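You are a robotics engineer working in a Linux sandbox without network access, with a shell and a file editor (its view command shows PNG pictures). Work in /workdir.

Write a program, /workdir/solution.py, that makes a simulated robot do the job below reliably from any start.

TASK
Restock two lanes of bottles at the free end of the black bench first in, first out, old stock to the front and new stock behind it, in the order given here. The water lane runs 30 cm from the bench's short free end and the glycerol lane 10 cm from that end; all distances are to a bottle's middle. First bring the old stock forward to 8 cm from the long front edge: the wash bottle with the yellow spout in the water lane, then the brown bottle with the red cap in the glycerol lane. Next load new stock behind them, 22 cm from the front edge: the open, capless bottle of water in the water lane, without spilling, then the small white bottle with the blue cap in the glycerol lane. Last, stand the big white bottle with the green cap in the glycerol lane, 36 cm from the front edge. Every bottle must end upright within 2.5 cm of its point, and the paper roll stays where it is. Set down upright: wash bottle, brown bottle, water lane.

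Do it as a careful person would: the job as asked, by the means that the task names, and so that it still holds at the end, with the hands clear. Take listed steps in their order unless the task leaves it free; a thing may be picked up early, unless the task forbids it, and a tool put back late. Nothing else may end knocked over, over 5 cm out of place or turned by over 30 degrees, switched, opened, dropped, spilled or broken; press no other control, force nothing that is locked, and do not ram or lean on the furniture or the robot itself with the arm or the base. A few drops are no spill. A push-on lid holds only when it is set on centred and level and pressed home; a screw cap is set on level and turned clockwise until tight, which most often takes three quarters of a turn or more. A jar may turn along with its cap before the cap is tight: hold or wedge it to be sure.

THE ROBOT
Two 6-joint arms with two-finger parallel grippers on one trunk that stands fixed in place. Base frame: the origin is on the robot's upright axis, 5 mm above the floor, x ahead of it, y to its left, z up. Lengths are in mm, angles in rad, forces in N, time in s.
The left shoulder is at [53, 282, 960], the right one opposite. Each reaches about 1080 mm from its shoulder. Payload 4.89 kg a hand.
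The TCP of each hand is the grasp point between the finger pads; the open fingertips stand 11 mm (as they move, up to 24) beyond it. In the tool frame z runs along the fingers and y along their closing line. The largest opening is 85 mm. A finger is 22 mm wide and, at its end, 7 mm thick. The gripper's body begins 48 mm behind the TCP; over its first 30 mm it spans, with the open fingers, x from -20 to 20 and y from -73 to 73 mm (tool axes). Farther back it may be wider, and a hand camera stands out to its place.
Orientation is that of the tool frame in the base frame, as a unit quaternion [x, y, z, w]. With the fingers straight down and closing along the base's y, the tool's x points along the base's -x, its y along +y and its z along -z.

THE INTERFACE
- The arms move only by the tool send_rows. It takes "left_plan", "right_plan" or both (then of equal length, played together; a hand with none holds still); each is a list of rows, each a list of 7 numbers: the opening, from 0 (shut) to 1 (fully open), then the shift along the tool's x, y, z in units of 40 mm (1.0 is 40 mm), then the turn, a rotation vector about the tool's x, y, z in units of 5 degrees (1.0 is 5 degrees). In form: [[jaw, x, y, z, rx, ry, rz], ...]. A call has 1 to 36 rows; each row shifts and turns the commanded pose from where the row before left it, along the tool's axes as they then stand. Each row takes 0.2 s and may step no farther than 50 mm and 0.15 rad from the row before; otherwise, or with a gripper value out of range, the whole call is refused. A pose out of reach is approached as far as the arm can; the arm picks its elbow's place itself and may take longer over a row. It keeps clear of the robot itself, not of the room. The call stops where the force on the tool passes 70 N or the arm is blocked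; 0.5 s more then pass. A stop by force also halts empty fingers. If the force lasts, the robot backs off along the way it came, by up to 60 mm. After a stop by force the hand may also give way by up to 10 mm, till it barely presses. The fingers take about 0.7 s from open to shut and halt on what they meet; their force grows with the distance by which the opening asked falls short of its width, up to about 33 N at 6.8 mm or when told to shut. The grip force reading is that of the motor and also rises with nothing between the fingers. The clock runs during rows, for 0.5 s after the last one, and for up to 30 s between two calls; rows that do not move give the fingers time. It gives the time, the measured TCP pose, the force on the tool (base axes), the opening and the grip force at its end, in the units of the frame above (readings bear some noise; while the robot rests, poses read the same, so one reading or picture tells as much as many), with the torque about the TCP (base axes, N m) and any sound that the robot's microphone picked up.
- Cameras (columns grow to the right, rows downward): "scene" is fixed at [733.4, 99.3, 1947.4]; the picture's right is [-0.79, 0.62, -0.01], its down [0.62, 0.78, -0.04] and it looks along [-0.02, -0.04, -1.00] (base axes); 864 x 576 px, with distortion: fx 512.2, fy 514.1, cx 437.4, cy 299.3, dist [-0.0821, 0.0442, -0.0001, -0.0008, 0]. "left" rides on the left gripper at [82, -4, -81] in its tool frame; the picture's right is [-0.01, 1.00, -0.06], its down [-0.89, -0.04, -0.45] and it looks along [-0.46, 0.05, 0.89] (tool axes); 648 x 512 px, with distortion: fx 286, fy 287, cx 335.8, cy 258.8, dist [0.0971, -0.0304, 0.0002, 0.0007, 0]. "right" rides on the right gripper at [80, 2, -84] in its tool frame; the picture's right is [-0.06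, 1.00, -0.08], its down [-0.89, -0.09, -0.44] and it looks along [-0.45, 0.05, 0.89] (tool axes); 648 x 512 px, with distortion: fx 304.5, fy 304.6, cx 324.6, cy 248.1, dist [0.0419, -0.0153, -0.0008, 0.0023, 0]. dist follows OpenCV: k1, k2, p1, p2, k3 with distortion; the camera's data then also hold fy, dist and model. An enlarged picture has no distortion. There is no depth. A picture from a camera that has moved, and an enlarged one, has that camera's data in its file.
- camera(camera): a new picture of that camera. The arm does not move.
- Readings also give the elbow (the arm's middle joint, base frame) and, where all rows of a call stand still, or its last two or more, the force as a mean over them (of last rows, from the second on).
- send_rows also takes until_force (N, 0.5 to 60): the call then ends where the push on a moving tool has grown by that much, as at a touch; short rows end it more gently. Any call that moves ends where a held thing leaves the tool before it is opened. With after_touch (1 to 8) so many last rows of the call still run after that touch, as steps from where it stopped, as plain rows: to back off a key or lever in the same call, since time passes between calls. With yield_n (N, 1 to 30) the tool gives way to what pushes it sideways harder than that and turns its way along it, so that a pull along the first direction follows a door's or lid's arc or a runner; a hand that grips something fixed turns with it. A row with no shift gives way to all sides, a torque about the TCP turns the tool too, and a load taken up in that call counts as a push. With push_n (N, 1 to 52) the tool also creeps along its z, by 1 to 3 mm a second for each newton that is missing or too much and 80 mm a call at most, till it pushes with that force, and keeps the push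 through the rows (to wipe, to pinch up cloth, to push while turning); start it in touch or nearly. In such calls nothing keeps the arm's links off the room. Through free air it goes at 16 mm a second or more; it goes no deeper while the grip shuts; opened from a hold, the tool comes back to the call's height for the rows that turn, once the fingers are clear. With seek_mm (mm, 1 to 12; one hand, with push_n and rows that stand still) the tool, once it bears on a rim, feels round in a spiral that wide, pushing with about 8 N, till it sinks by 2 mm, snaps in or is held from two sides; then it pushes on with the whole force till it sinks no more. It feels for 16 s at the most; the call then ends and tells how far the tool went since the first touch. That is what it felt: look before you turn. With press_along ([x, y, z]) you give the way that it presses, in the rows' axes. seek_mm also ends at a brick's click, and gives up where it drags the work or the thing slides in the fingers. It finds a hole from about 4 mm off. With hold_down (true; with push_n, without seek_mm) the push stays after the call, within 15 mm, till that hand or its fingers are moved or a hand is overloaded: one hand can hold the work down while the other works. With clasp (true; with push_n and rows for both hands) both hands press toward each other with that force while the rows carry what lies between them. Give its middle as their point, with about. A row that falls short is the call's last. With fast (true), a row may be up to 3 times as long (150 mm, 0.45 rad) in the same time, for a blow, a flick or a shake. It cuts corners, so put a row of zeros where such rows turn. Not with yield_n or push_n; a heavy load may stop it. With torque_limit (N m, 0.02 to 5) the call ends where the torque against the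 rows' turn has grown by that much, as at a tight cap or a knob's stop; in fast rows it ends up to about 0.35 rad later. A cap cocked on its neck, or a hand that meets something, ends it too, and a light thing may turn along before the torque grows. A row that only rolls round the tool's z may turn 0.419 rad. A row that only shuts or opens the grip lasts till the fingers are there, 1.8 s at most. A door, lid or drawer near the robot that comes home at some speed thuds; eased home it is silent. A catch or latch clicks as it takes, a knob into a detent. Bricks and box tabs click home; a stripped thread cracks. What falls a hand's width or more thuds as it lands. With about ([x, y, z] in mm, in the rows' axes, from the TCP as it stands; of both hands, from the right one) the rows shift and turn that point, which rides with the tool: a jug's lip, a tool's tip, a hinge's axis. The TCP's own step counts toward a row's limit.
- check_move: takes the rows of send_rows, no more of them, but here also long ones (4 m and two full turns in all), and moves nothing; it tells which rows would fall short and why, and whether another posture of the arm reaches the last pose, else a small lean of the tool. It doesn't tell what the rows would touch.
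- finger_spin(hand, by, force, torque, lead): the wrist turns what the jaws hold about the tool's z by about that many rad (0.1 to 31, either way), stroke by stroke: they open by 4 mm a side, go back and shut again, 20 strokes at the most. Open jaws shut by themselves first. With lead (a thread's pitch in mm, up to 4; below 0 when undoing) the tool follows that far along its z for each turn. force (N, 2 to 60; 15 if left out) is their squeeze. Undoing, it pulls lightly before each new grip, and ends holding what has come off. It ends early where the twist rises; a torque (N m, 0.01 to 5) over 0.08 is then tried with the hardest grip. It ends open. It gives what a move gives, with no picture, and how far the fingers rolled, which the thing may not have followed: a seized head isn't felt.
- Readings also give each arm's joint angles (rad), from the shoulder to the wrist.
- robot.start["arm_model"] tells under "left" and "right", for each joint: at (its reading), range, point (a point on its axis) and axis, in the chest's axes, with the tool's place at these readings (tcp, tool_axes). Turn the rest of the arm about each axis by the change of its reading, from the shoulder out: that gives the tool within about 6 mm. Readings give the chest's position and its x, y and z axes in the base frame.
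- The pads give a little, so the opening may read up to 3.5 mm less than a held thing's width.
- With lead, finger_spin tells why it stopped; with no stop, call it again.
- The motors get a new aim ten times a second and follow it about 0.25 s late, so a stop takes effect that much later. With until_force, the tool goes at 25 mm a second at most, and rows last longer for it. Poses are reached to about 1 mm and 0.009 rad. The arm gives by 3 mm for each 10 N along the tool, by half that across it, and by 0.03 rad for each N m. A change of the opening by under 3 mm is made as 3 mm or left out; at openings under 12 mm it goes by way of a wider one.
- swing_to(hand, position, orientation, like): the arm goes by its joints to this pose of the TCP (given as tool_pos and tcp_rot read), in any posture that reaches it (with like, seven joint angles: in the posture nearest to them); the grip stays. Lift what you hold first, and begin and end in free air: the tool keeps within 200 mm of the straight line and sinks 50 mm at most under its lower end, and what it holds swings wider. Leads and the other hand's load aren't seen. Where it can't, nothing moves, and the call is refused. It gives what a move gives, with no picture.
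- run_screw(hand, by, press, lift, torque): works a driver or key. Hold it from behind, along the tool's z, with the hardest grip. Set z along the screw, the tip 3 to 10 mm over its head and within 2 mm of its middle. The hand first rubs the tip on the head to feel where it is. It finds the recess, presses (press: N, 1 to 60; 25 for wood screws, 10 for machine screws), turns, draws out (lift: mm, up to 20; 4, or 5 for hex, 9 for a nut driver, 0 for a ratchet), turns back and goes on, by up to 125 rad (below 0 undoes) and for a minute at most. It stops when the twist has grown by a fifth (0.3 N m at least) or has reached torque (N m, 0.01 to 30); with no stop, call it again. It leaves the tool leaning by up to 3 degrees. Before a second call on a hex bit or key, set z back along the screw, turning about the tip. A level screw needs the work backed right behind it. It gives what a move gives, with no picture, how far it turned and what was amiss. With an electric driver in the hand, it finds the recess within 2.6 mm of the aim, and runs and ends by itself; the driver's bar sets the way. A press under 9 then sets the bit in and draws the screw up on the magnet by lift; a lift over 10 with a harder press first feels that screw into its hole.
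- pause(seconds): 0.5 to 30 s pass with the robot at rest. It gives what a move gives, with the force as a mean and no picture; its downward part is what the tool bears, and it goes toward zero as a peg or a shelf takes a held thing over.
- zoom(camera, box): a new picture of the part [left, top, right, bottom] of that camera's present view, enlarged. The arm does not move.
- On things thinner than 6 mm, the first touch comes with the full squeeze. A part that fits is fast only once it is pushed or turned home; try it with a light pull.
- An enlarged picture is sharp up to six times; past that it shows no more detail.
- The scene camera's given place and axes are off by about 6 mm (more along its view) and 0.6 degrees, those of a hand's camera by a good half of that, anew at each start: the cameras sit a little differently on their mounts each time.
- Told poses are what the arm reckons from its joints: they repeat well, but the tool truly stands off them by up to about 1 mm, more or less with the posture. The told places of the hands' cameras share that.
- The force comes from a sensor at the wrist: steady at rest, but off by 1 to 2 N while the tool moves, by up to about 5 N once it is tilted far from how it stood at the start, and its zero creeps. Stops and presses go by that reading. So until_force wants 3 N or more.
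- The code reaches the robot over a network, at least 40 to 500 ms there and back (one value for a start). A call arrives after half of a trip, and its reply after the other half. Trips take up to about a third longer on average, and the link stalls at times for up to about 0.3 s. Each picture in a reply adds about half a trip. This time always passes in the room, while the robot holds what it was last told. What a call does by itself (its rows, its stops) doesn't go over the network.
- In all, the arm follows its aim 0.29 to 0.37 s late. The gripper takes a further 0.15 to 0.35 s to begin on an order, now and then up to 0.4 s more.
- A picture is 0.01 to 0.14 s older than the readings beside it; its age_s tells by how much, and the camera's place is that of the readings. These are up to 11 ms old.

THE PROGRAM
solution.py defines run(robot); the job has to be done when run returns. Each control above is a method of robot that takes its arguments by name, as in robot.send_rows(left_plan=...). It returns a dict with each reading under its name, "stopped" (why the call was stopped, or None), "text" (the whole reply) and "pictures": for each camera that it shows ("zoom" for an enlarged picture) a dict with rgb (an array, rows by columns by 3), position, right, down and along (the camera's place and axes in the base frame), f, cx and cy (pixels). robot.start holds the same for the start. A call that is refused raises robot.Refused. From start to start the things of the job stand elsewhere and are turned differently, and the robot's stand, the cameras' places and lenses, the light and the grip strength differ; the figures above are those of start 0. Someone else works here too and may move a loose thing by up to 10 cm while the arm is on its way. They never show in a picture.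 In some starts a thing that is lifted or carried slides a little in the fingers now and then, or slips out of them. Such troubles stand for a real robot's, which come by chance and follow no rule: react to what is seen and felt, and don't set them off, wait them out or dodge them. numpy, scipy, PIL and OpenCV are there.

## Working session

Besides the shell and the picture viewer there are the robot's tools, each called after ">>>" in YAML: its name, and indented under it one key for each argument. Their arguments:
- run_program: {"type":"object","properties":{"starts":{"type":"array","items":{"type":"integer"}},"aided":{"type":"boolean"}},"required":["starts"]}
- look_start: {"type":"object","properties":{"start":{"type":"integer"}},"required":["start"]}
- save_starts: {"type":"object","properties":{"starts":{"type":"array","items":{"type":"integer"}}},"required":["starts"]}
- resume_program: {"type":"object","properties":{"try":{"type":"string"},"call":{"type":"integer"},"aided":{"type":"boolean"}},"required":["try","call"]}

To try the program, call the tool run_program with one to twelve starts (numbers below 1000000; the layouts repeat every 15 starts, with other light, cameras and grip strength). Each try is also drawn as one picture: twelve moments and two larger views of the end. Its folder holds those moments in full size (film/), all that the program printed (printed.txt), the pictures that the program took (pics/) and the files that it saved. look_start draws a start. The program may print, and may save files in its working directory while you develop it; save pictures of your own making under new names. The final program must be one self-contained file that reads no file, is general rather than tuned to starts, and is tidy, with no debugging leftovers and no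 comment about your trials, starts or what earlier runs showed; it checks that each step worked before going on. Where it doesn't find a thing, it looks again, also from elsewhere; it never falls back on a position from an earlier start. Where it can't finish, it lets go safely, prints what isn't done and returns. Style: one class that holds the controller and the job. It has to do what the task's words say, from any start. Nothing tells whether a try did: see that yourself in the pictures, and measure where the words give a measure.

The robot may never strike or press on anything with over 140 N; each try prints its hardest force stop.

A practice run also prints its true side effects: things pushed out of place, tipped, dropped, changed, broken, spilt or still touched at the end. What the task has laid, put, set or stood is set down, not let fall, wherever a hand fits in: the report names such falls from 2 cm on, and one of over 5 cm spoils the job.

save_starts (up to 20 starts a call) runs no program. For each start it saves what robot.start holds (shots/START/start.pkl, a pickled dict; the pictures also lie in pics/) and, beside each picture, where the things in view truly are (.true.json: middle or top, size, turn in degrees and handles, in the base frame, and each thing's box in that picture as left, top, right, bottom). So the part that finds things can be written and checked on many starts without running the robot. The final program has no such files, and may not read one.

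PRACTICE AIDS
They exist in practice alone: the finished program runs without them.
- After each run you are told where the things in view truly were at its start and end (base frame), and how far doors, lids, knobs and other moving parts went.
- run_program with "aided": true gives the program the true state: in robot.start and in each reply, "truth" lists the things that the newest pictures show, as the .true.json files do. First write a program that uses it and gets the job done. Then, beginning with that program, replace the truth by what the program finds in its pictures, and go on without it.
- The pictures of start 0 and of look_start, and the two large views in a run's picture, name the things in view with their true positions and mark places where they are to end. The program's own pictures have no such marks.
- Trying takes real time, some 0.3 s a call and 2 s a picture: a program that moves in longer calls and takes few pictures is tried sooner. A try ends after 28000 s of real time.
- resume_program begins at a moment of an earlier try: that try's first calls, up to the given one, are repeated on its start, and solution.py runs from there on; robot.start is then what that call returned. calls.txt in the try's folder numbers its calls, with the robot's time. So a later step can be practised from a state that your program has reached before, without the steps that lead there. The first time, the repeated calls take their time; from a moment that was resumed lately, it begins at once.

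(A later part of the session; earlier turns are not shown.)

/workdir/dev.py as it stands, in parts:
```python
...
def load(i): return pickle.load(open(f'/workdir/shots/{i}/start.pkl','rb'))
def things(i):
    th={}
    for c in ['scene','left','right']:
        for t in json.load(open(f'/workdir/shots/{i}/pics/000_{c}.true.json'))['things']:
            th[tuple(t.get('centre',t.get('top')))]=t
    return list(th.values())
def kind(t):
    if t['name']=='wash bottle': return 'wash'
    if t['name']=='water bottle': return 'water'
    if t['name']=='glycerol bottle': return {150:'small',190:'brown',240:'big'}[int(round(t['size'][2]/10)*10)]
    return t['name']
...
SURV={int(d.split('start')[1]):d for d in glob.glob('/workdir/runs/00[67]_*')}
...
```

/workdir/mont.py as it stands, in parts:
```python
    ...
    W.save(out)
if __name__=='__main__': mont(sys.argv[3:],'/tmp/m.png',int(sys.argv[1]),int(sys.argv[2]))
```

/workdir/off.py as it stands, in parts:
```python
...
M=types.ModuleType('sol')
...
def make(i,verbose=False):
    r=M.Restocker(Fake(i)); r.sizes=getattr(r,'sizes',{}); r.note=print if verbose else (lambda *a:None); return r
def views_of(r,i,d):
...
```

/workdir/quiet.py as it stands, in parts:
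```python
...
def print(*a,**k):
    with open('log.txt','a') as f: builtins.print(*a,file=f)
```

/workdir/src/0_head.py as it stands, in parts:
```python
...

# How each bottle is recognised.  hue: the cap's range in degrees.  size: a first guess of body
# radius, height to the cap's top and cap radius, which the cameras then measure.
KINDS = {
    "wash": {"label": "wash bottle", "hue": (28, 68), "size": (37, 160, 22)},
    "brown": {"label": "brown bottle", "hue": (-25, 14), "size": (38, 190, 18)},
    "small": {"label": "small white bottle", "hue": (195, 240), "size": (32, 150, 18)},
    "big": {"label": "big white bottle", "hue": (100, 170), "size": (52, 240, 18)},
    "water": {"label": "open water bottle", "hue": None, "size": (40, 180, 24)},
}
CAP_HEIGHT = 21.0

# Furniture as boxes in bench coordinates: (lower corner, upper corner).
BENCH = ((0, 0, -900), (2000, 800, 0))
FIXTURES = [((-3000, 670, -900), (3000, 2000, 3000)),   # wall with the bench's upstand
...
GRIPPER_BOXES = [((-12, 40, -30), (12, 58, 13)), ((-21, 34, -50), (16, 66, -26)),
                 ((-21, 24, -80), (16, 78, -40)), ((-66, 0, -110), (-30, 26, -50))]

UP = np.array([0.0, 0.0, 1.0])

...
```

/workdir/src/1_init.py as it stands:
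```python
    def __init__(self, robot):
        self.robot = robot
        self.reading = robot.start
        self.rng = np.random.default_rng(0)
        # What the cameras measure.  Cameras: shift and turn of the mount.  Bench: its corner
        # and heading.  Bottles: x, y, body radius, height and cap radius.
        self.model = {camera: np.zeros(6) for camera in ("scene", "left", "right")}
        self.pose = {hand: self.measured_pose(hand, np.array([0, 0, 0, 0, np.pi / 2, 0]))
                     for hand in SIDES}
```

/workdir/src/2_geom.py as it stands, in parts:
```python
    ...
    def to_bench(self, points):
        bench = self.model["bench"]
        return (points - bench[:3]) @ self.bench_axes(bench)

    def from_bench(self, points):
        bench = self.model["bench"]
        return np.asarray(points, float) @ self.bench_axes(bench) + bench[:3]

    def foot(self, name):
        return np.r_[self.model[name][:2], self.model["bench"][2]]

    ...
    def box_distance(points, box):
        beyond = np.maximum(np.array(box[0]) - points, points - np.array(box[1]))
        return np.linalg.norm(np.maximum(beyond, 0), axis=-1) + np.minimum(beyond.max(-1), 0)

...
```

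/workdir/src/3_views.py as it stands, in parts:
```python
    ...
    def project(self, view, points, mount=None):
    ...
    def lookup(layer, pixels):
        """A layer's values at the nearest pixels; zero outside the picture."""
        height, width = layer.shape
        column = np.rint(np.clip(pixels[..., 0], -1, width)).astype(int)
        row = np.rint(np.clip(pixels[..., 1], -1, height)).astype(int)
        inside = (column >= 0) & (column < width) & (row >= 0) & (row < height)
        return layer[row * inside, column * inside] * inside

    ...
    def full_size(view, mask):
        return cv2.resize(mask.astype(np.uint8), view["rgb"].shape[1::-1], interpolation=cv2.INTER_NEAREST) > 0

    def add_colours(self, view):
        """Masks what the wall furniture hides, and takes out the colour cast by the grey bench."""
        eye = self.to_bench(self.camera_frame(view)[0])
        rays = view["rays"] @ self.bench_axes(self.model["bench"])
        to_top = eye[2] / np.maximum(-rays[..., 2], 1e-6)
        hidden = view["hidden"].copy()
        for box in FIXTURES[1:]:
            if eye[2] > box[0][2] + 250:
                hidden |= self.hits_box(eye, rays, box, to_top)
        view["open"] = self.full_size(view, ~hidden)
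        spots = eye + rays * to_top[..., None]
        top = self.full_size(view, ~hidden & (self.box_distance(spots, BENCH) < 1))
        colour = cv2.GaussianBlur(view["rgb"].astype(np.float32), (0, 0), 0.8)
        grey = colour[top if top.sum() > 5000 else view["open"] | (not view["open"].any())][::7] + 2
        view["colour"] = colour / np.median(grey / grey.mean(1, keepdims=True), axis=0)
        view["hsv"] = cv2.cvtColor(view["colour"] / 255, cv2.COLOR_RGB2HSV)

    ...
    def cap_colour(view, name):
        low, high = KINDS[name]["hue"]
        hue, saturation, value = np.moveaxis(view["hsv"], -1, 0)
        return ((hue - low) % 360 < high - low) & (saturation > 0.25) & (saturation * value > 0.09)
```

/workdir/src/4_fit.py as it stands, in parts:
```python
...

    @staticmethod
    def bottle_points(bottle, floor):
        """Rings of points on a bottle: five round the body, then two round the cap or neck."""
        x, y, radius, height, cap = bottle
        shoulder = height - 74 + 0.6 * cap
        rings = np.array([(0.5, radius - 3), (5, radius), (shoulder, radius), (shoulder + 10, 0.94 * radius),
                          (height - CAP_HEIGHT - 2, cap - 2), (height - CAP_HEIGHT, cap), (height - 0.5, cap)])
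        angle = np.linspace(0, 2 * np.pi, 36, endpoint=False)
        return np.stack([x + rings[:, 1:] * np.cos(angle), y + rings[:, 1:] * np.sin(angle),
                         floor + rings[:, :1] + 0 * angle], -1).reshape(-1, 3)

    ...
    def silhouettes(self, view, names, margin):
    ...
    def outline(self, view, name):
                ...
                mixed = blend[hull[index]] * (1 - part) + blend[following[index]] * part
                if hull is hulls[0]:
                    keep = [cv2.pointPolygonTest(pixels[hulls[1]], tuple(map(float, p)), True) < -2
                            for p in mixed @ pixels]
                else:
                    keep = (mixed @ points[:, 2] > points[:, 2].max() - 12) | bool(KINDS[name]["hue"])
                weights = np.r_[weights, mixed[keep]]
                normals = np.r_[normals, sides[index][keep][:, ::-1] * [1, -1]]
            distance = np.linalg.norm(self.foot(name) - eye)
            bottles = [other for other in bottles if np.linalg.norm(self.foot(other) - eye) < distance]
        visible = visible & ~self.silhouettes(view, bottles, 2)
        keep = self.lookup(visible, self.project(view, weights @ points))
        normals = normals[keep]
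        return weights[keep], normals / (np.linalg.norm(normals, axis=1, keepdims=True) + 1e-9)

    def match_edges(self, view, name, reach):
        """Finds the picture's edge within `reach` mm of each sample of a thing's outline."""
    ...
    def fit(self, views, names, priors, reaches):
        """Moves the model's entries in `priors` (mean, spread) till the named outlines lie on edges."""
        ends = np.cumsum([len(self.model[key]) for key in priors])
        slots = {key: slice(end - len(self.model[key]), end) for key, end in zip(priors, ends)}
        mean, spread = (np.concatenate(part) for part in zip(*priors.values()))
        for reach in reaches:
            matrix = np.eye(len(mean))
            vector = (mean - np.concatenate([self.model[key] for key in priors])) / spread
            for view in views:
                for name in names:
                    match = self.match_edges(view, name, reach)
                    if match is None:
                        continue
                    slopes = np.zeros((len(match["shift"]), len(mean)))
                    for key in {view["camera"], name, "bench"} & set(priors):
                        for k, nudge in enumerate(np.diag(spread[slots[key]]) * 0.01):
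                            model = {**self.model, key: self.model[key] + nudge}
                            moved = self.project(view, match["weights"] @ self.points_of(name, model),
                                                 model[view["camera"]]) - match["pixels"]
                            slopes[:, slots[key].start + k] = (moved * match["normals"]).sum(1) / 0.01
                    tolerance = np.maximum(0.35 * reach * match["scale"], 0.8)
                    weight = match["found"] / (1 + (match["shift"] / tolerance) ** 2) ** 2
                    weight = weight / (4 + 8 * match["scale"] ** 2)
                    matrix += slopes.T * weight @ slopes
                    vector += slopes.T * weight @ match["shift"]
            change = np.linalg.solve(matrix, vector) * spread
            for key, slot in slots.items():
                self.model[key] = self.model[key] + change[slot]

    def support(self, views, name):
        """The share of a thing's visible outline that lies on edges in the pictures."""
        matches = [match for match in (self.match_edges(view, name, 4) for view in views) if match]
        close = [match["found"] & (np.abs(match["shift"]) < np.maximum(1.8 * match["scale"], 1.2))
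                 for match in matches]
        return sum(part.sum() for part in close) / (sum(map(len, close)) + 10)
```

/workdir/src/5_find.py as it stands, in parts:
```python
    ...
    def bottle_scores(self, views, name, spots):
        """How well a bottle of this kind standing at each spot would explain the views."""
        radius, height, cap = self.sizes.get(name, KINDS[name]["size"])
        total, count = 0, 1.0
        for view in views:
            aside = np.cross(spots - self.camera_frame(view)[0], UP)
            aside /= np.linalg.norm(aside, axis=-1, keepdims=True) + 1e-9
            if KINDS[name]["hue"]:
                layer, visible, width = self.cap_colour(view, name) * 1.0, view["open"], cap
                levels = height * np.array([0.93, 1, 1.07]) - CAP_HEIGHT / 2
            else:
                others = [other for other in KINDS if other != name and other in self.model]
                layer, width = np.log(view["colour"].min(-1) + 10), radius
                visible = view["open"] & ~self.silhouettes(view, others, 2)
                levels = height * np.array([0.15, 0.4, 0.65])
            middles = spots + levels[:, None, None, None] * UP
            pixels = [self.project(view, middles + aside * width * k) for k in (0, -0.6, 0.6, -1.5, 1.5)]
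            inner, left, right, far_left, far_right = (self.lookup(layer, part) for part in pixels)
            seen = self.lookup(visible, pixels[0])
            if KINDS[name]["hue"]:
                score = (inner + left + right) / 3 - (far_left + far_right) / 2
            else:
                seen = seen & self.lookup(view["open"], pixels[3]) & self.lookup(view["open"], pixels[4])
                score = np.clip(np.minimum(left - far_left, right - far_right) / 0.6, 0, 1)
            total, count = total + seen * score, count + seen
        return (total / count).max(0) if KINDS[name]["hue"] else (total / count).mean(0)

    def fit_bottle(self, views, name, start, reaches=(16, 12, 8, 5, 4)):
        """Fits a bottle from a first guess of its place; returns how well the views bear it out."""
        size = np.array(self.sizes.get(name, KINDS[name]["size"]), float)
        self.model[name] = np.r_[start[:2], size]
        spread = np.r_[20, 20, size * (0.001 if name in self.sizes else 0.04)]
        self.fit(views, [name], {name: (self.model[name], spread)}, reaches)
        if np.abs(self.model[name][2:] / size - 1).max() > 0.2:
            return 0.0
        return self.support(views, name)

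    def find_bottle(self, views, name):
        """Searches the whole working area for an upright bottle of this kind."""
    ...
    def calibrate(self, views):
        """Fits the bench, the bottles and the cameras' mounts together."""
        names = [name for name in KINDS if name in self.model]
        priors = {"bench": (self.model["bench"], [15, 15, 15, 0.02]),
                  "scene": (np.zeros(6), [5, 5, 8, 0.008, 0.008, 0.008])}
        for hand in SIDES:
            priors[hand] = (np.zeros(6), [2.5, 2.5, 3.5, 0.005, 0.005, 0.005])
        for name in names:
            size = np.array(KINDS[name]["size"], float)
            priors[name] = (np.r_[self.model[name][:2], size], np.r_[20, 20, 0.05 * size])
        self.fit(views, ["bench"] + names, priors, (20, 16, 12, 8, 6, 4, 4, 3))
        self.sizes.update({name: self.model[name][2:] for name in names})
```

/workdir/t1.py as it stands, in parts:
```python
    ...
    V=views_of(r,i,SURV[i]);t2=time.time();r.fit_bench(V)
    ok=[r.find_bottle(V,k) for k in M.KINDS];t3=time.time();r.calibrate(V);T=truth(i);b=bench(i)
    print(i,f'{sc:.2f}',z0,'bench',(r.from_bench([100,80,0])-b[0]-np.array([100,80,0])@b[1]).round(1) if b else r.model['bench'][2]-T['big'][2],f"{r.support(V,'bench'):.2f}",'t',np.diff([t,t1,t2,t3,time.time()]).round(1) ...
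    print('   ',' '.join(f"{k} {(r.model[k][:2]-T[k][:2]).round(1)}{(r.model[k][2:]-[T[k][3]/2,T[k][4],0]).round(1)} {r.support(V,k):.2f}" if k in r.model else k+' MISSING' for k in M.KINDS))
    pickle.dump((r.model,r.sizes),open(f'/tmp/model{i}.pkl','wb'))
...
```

>>> look_start:
  start: 17

```text
clock: 0.0
left_tool_pos: [543.0, 138.4, 1160.6]
left_tcp_rot: [0.0, 1.0, 0.0, 0.0]
left_wrist_force: [0.0, 0.0, 0.0]
left_torque: [0.0, 0.0, 0.0]
left_finger_gap: 85.2
left_grasp_force: 0.1
left_joint angles: [0.286, 0.122, 0.0, 1.396, 1.518, 1.571, 0.286]
left_elbow: [107.0, 399.2, 1382.1]
right_tool_pos: [498.7, -255.9, 1217.5]
right_tcp_rot: [0.0, 1.0, 0.0, -0.001]
right_wrist_force: [0.0, 0.0, 0.0]
right_torque: [0.0, 0.0, 0.0]
right_finger_gap: 85.2
right_grasp_force: 0.1
right_joint angles: [0.068, -0.084, 0.0, 1.459, 1.375, 1.571, 0.07]
right_elbow: [23.9, -414.9, 1384.1]
chest position: [0.0, -0.0, 960.0]
chest axes: [[1.0, 0.0001, 0.0], [-0.0001, 1.0, 0.0], [0.0, 0.0, 1.0]]
pictures: runs/009_start17/pics/000_scene.png, runs/009_start17/pics/000_right.png, runs/009_start17/pics/000_left.png
```

View /workdir/runs/009_start17/pics/000_scene.png

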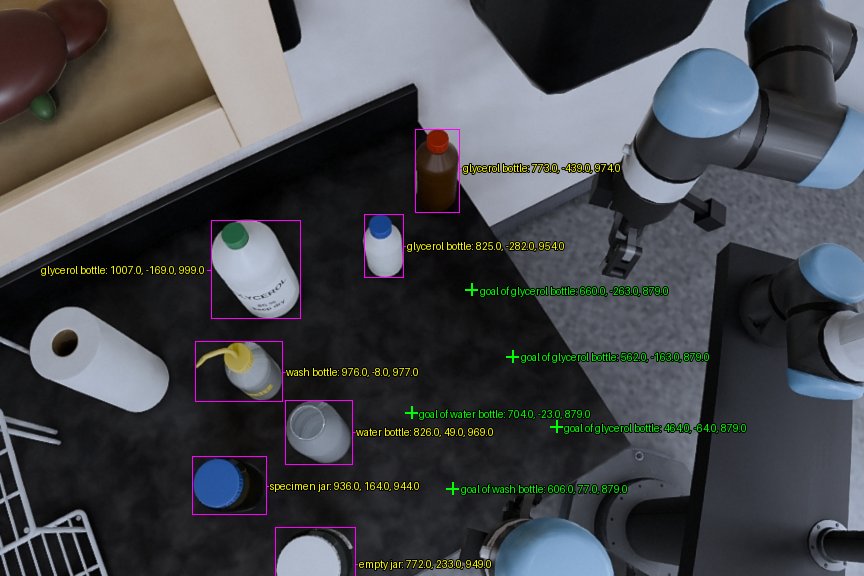

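```bash
cd /workdir && python3 -c "
from off import *
for i in [17,34,25,1]:
    r=make(i);r.model=pickle.load(open(f'/tmp/model{i}.pkl','rb'))[0]
    print(i,[r.from_bench([*p,0]).round(1) for p in M.PLACES.values()],np.degrees(r.model['bench'][3]),[r.to_bench(np.array(t['top'])) for t in things(i) if 'top' in t])
"
```

```text
17 [array([603.8,  78.6, 878.7]), array([461.1, -61.6, 878.7]), array([701.9, -21.3, 878.7]), array([ 559.2, -161.5,  878.7]), array([ 657.4, -261.3,  878.7])] 44.49348783975236 [array([725.67, 347.62,   0.29])]
34 [array([593.6,  31.1, 888.4]), array([ 446.1, -103.9,  888.4]), array([688.2, -72.1, 888.4]), array([ 540.7, -207.2,  888.4]), array([ 635.2, -310.4,  888.4])] 42.47985873253425 [array([724.62, 348.31,  -0.41])]
25 [array([632.7, 149.7, 887.6]), array([492.8,   6.8, 887.6]), array([732.7,  51.8, 887.6]), array([592.8, -91.1, 887.6]), array([ 692.9, -189.1,  887.6])] 45.615762919297445 [array([723.24, 349.07,   0.35])]
1 [array([ 569.3, -334.9,  885.1]), array([ 369.7, -347.8,  885.1]), array([ 578.3, -474.6,  885.1]), array([ 378.7, -487.5,  885.1]), array([ 387.8, -627.2,  885.1])] 3.705270189033866 [array([724.34, 347.1 ,   0.9 ])]
```

```bash
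cd /workdir && cat > ed.py <<'E'
def sub(f,a,b,n=1):
    f='/workdir/'+f; s=open(f).read()
    assert s.count(a)>=1,('missing',f,a[:70])
    assert n==0 or s.count(a)==n,('count',s.count(a),f,a[:70])
    open(f,'w').write(s.replace(a,b))
def meth(f,name,new):
    import re
    f='/workdir/'+f; s=open(f).read()
    m=re.search(r'(    @staticmethod\n)?    def '+name+r'\(.*?(?=^    def |^    @static|^    # ---|^def |\Z)',s,re.S|re.M)
    assert m,name
    open(f,'w').write(s[:m.start()]+(new.strip('\n')+'\n\n' if new else '')+s[m.end():])
E
python3 - <<'E'
from ed import *
h='src/0_head.py'
sub(h,'''size: a first guess of body
# radius, height to the cap's top and cap radius, which the cameras then measure.''','''size: a first guess of body
# radius, height to the cap's top, cap radius, cap height and the shoulder's height under the cap;
# the cameras then measure them.''')
sub(h,'(37, 160, 22)','(37, 162, 21, 20, 38)');sub(h,'(38, 190, 18)','(38, 190, 18, 22, 42)');sub(h,'(32, 150, 18)','(32, 150, 18, 22, 42)');sub(h,'(52, 240, 18)','(52, 240, 18, 22, 44)');sub(h,'(40, 180, 24)','(40, 180, 24, 20, 40)')
sub(h,'CAP_HEIGHT = 21.0','SIZE_SPREAD = np.array([0.05, 0.05, 0.05, 0.06, 0.15])')
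f='src/4_fit.py'
sub(f,'''        x, y, radius, height, cap = bottle
        shoulder = height - 74 + 0.6 * cap
        rings = np.array([(0.5, radius - 3), (5, radius), (shoulder, radius), (shoulder + 10, 0.94 * radius),
                          (height - CAP_HEIGHT - 2, cap - 2), (height - CAP_HEIGHT, cap), (height - 0.5, cap)])
''','''        x, y, rings = *bottle[:2], self.profile(bottle)
''')
sub(f,'''    @staticmethod
    def bottle_points(bottle, floor):''','''    @staticmethod
    def profile(bottle):
        """Height and radius at a bottle's foot, shoulder, neck and cap."""
        radius, height, cap, cap_height, taper = bottle[2:]
        neck = height - cap_height
        return np.array([(0.5, radius - 3), (5, radius), (neck - taper, radius),
                         (neck - 0.77 * taper, 0.94 * radius), (neck - 2, cap - 2), (neck, cap), (height, cap)])

    def bottle_points(self, bottle, floor):''')
meth(f,'support','''
    def support(self, views, name):
        """The share of a thing's visible outline that lies on edges in the pictures."""
        slack = 1.8 if self.sizes else 5.0
        matches = [match for match in (self.match_edges(view, name, 2 * slack) for view in views) if match]
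        close = [match["found"] & (np.abs(match["shift"]) < np.maximum(slack * match["scale"], 1.2))
                 for match in matches]
        return sum(part.sum() for part in close) / (sum(map(len, close)) + 10)
''')
sub('src/1_init.py','''        self.pose =''','''        self.sizes = {}
        self.pose =''')
sub('src/1_init.py','x, y, body radius, height and cap radius','x, y and size')
g='src/5_find.py'
sub(g,'radius, height, cap = self.sizes.get(name, KINDS[name]["size"])','radius, height, cap, cap_height, _ = self.sizes.get(name, KINDS[name]["size"])')
sub(g,'CAP_HEIGHT / 2','cap_height / 2')
sub(g,'size * (0.001 if name in self.sizes else 0.04)','size * SIZE_SPREAD * (0.01 if name in self.sizes else 1)')
sub(g,'if np.abs(self.model[name][2:] / size - 1).max() > 0.2:','if (np.abs(self.model[name][2:] / size - 1) > 4 * SIZE_SPREAD).any():')
sub(g,'0.05 * size','SIZE_SPREAD * size')
sub('t1.py',"ok=[r.find_bottle(V,k) for k in M.KINDS];t3=time.time();r.calibrate(V)","ok=[r.find_bottle(V,k) for k in list(M.KINDS)[:4]];r.calibrate(V);t3=time.time();[r.find_bottle(V,k) for k in M.KINDS if k not in r.model];r.calibrate(V)")
sub('t1.py',"(r.model[k][2:]-[T[k][3]/2,T[k][4],0])","(r.model[k][2:]-[T[k][3]/2,T[k][4],0,0,0])")
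E
python3 t1.py 42 | grep -v -E "cand (wash|brown|small|big)"
```

```text
cand water [258. 498.   0.] 0.46 0.35
cand water [514.  66.   0.] 0.42 0.72
cand water [274. 530.   0.] 0.28 0.13
cand water [698. 362.   0.] 0.23 0.09
42 0.35 880.0 bench [-5.7  7.8  0.9] 0.94 t [0.6 0.9 2.9 2.7] L [ 1.9 -1.5  2.9] R [ 3.2 -0.4 -0.8]
    wash [-2.4 -1. ][ -0.6 -49.5  21.3  19.7  40.4] 0.84 brown [-0.6  0.3][ 0.3 -0.3 17.8 21.5 38.7] 0.94 small [-0.9  0.4][ 0.6  0.4 17.5 20.3 40.1] 0.98 big [0.3 0.1][ 0.5 -0.  17.6 19.9 42.4] 0.96 water [-0.6  0.7][ 0.2  1.5 23.8 19.7 34.7] 0.72
```

View /tmp/m.png

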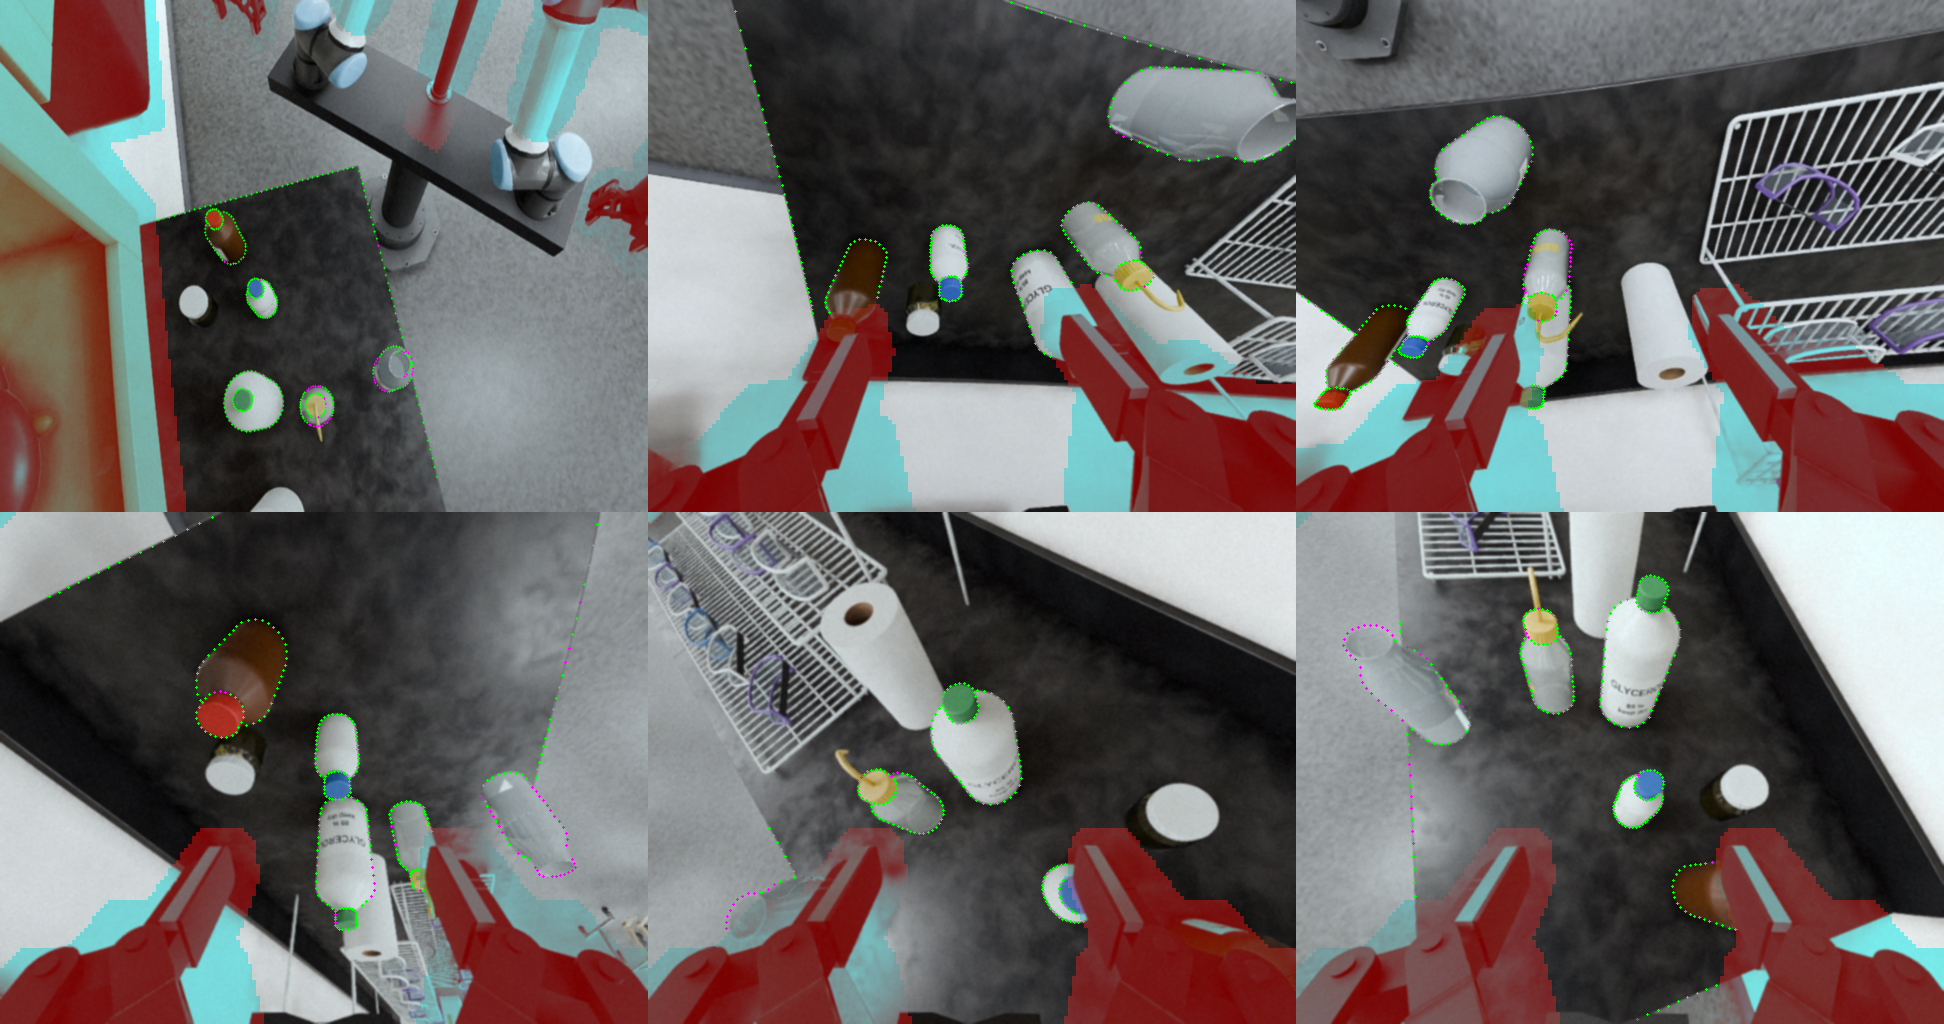

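```bash
cd /workdir && python3 - <<'E'
from ed import *
sub('src/0_head.py','(-30, 26, -50)','(-30, 26, -46)')
sub('src/0_head.py','''UP = np.array''','''# The map of the other things on the bench: its cell, its extent in cells, and the height that
# is taken as filled wherever the cameras haven't seen through.
CELL = 7.0
MAP_SHAPE = (143, 96)
CLUTTER_HEIGHT = 300.0

UP = np.array''')
f='src/3_views.py'
sub(f,'''        top = self.full_size(view, ~hidden & (self.box_distance(spots, BENCH) < 1))
''','''        top = ndimage.binary_erosion(self.box_distance(spots, BENCH) < 0.1, border_value=1)
        view["top"] = top = self.full_size(view, top & ~hidden)
''')
sub('src/0_head.py','(2000, 800, 0))','(1450, 690, 0))')
sub('src/4_fit.py','''            distance = np.linalg.norm(self.foot(name) - eye)
''','''            # Clear plastic shows only against the dark top.
            visible = visible if KINDS[name]["hue"] else view["top"]
            distance = np.linalg.norm(self.foot(name) - eye)
''')
sub('src/5_find.py','self.lookup(view["open"], pixels[3]) & self.lookup(view["open"], pixels[4])','self.lookup(view["top"], pixels[3]) & self.lookup(view["top"], pixels[4])')
sub('src/5_find.py','''        self.sizes.update(''','''        for view in views:
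            self.add_colours(view)
        self.sizes.update(''')
E
cat > src/6_map.py <<'E'
    def spout_points(self, heading):
        """Points along the wash bottle's spout, from the middle of its foot."""
        out, up = np.array([(0, 12), (0, 28), (12, 42), (28, 41), (42, 31), (54, 19), (66, 9)]).T
        return np.stack([out * np.cos(heading), out * np.sin(heading), self.sizes["wash"][1] + up], -1)

    def find_spout(self, views):
        headings = np.radians(np.arange(0, 360, 3))
        points = np.array([self.spout_points(heading)[3:] for heading in headings]) + self.foot("wash")
        score = sum(self.lookup(cv2.GaussianBlur(self.cap_colour(view, "wash") * 1.0, (0, 0), 4).clip(0, 0.25)
                                * ~self.silhouettes(view, ["wash"], 4), self.project(view, points))
                    for view in views)
        self.spout = headings[score.sum(1).argmax()]

    def clutter_masks(self, view):
        """Where a view would show the bare top if only the bottles stood there, and where it doesn't."""
        bottles = [name for name in KINDS if name in self.model]
        spout = cv2.dilate(self.cap_colour(view, "wash").astype(np.uint8), np.ones((9, 9))) > 0
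        near = np.zeros(spout.shape, np.uint8)
        if "wash" in self.model:
            line = self.project(view, self.spout_points(self.spout) + self.foot("wash"))
            cv2.polylines(near, [np.clip(line, -5000, 5000).astype(np.int32)], False, 1, 45)
        clear = view["top"] & ~self.silhouettes(view, bottles, 5) & ~(spout & (near > 0))
        if clear.sum() < 2000:
            return clear & False, clear & False
        shade = np.log(cv2.GaussianBlur(view["colour"], (0, 0), 0.7) + 12)
        slope = np.hypot(*(cv2.Sobel(shade, -1, *way, scale=1 / 8) for way in ((1, 0), (0, 1)))).mean(-1)
        grey = shade.mean(-1)
        tint = np.ptp(cv2.GaussianBlur(shade, (0, 0), 1.5), axis=-1)
        limit = max(0.028, 4.0 * np.median(slope[clear]))
        marked = (slope > limit) & (slope > 0.6 * cv2.dilate(slope, np.ones((5, 5))))
        marked |= (tint > 0.2) | (grey > np.percentile(grey[clear], 35) + 0.8)
        disc = cv2.getStructuringElement(cv2.MORPH_ELLIPSE, (25, 25))
        marked = cv2.morphologyEx((marked & clear).astype(np.uint8), cv2.MORPH_CLOSE, disc) > 0
        return clear, marked & clear

    def map_clutter(self, views):
        """The height of whatever else stands on the bench: space that the views don't see through."""
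        levels = np.arange(2 * CELL, CLUTTER_HEIGHT, CELL)
        grid = np.meshgrid(*(CELL * np.arange(count) for count in MAP_SHAPE), levels, indexing="ij")
        points = self.from_bench(np.stack(grid, -1))
        seen, blocked, sight = 0, 0, 0
        self.dbg = []
        for view in views:
            clear, marked = self.clutter_masks(view)
            self.dbg.append((clear, marked))
            state = self.lookup(clear.astype(np.uint8) + marked, self.project(view, points))
            rays = points - view["position"]
            seen, blocked = seen + (state > 0), blocked + (state > 1)
            sight = sight + rays * ((state > 1) / np.linalg.norm(rays, axis=-1))[..., None]
        spread = np.sqrt(np.maximum(1 - (sight ** 2).sum(-1) / np.maximum(blocked, 1) ** 2, 0))
        solid = (blocked >= 0.7 * seen) & (blocked >= 4) & (spread > 0.25)
        labels, _ = ndimage.label(solid, np.ones((3, 3, 3)))
        solid &= np.bincount(labels.ravel())[labels] >= 12
        unsure = blocked >= 0.6 * seen
        for level in range(len(levels)):
            solid[..., level] |= unsure[..., level] & (solid[..., level - 1] if level else seen[..., 0] < 3)
        self.heights = (solid * (levels + CELL / 2)).max(-1)

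E
cat > t2.py <<'E'
from off import *
ims=[]
L=[int(a) for a in sys.argv[1:]] or sorted(SURV)
def draw(r,i=None,Z=3):
    im=cv2.applyColorMap((r.heights.T/310*255).astype(np.uint8),cv2.COLORMAP_TURBO)[...,::-1].copy();im[r.heights.T==0]=0
    im=cv2.resize(im,None,fx=Z,fy=Z,interpolation=0);px=lambda p:tuple((r.to_bench(np.array(p))[:2]/M.CELL*Z+Z/2).astype(int).tolist())
    for k in M.KINDS:
        if k in r.model: cv2.circle(im,px(r.foot(k)),int(r.model[k][2]/M.CELL*Z),(255,255,255))
    cv2.line(im,px(r.foot('wash')),px(r.foot('wash')+r.spout_points(r.spout)[-1]),(255,255,0))
    for j in range(i%15,60,15):
        for t in things(j):
            if 'centre' in t and kind(t) not in M.KINDS: cv2.circle(im,px(t['centre']),int(t['size'][1]/2/M.CELL*Z),(255,0,255));c=(r.to_bench(np.array(t['centre']))[:2]/M.CELL).astype(int);cv2.putText(im,f"{t['size'][2]:.0f}/{r.heights[c[0]-4:c[0]+5,c[1]-4:c[1]+5].max():.0f}",px(np.array(t['centre'])+[60,-20,0]),0,.4,(255,0,255))
    cv2.putText(im,str(i),(2,15),0,.5,(255,255,255));im[-1]=im[:,-1]=200
    return im
if __name__=='__main__':
  for i in L:
    r=make(i);r.model,r.sizes=pickle.load(open(f'/tmp/model{i}.pkl','rb'));V=views_of(r,i,SURV[i]);t=time.time()
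    r.find_spout(V);r.map_clutter(V);w=[t for t in things(i) if kind(t)=='wash'][0]
    print(i,round((np.degrees(r.spout)-w['yaw'])%360-180),round(time.time()-t,1),end=' | ')
    ims.append(draw(r,i))
  if len(L)==1:
    for v,(c,m) in zip(V,r.dbg):
        im=(255*(v['colour'].clip(0,255)/255)**.6).astype(np.uint8);im[~c,2]=255;im[m,0]=255;ims.append(cv2.resize(im,ims[0].shape[1::-1],interpolation=cv2.INTER_AREA))
  ims=(ims+[ims[0]*0]*3)[:min(16,(len(ims)+3)//4*4)]
  Image.fromarray(np.vstack([np.hstack(ims[k:k+4]) for k in range(0,len(ims),4)])).save('/tmp/m.png')
E
python3 t1.py | grep -o -E "(water \[[^]]*\]\[[^]]*\] [0-9.]*|[a-z]* MISSING)" | sed 's/  */ /g' | tr '\n' ';'; python3 t2.py
```

```text
water [-0.9 0.6][ 0.1 0.4 24. 19.7 33. ] 0.87;water [-0.8 0.2][ 0. 0.6 24. 19.7 33.7] 0.89;water [-0.3 1.5][ 0.1 1.8 24.1 19.7 32.7] 0.93;water [-0.1 -0.1][ 0.2 1.6 23.9 19.7 33.9] 0.86;water [-0.3 -0.5][ 0.3 0.4 24.4 19.7 33.2] 0.88;water [ 0.8 -0.6][ 0.2 0.5 24. 19.7 34. ] 0.88;water [ 0.9 -0.2][ 0.1 0.1 23.9 19.7 33.7] 0.84;water [-0.5 -0.3][ 0.2 1.4 24. 19.7 33.6] 0.89;water [ 0.1 -0.1][ 0.4 0.8 24.2 19.7 34. ] 0.88;water [0.7 0.1][ 0.1 1. 23.8 19.7 33.1] 0.90;water [-1.1 -0.1][ 0.1 0.6 24.1 19.7 33.3] 0.87;water [ 1.1 -1. ][ 0.2 0.8 24. 19.7 34. ] 0.85;water [-0.7 0.8][ 0.2 1.5 23.9 19.7 34.1] 0.87;water [0.6 0.1][ 0.1 0.6 24. 19.7 33.6] 0.89;water [-0.5 -0.2][ 0.1 0.2 24. 19.7 33.5] 0.89;1 -1 2.2 | 3 -2 2.1 | 9 -5 2.0 | 13 1 1.9 | 17 -6 2.0 | 21 -1 2.1 | 23 -2 2.0 | 25 -5 2.0 | 26 -2 2.0 | 30 0 2.0 | 34 -10 2.1 | 37 -1 2.0 | 42 -3 2.2 | 50 -5 2.1 | 59 0 2.2 | 
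```

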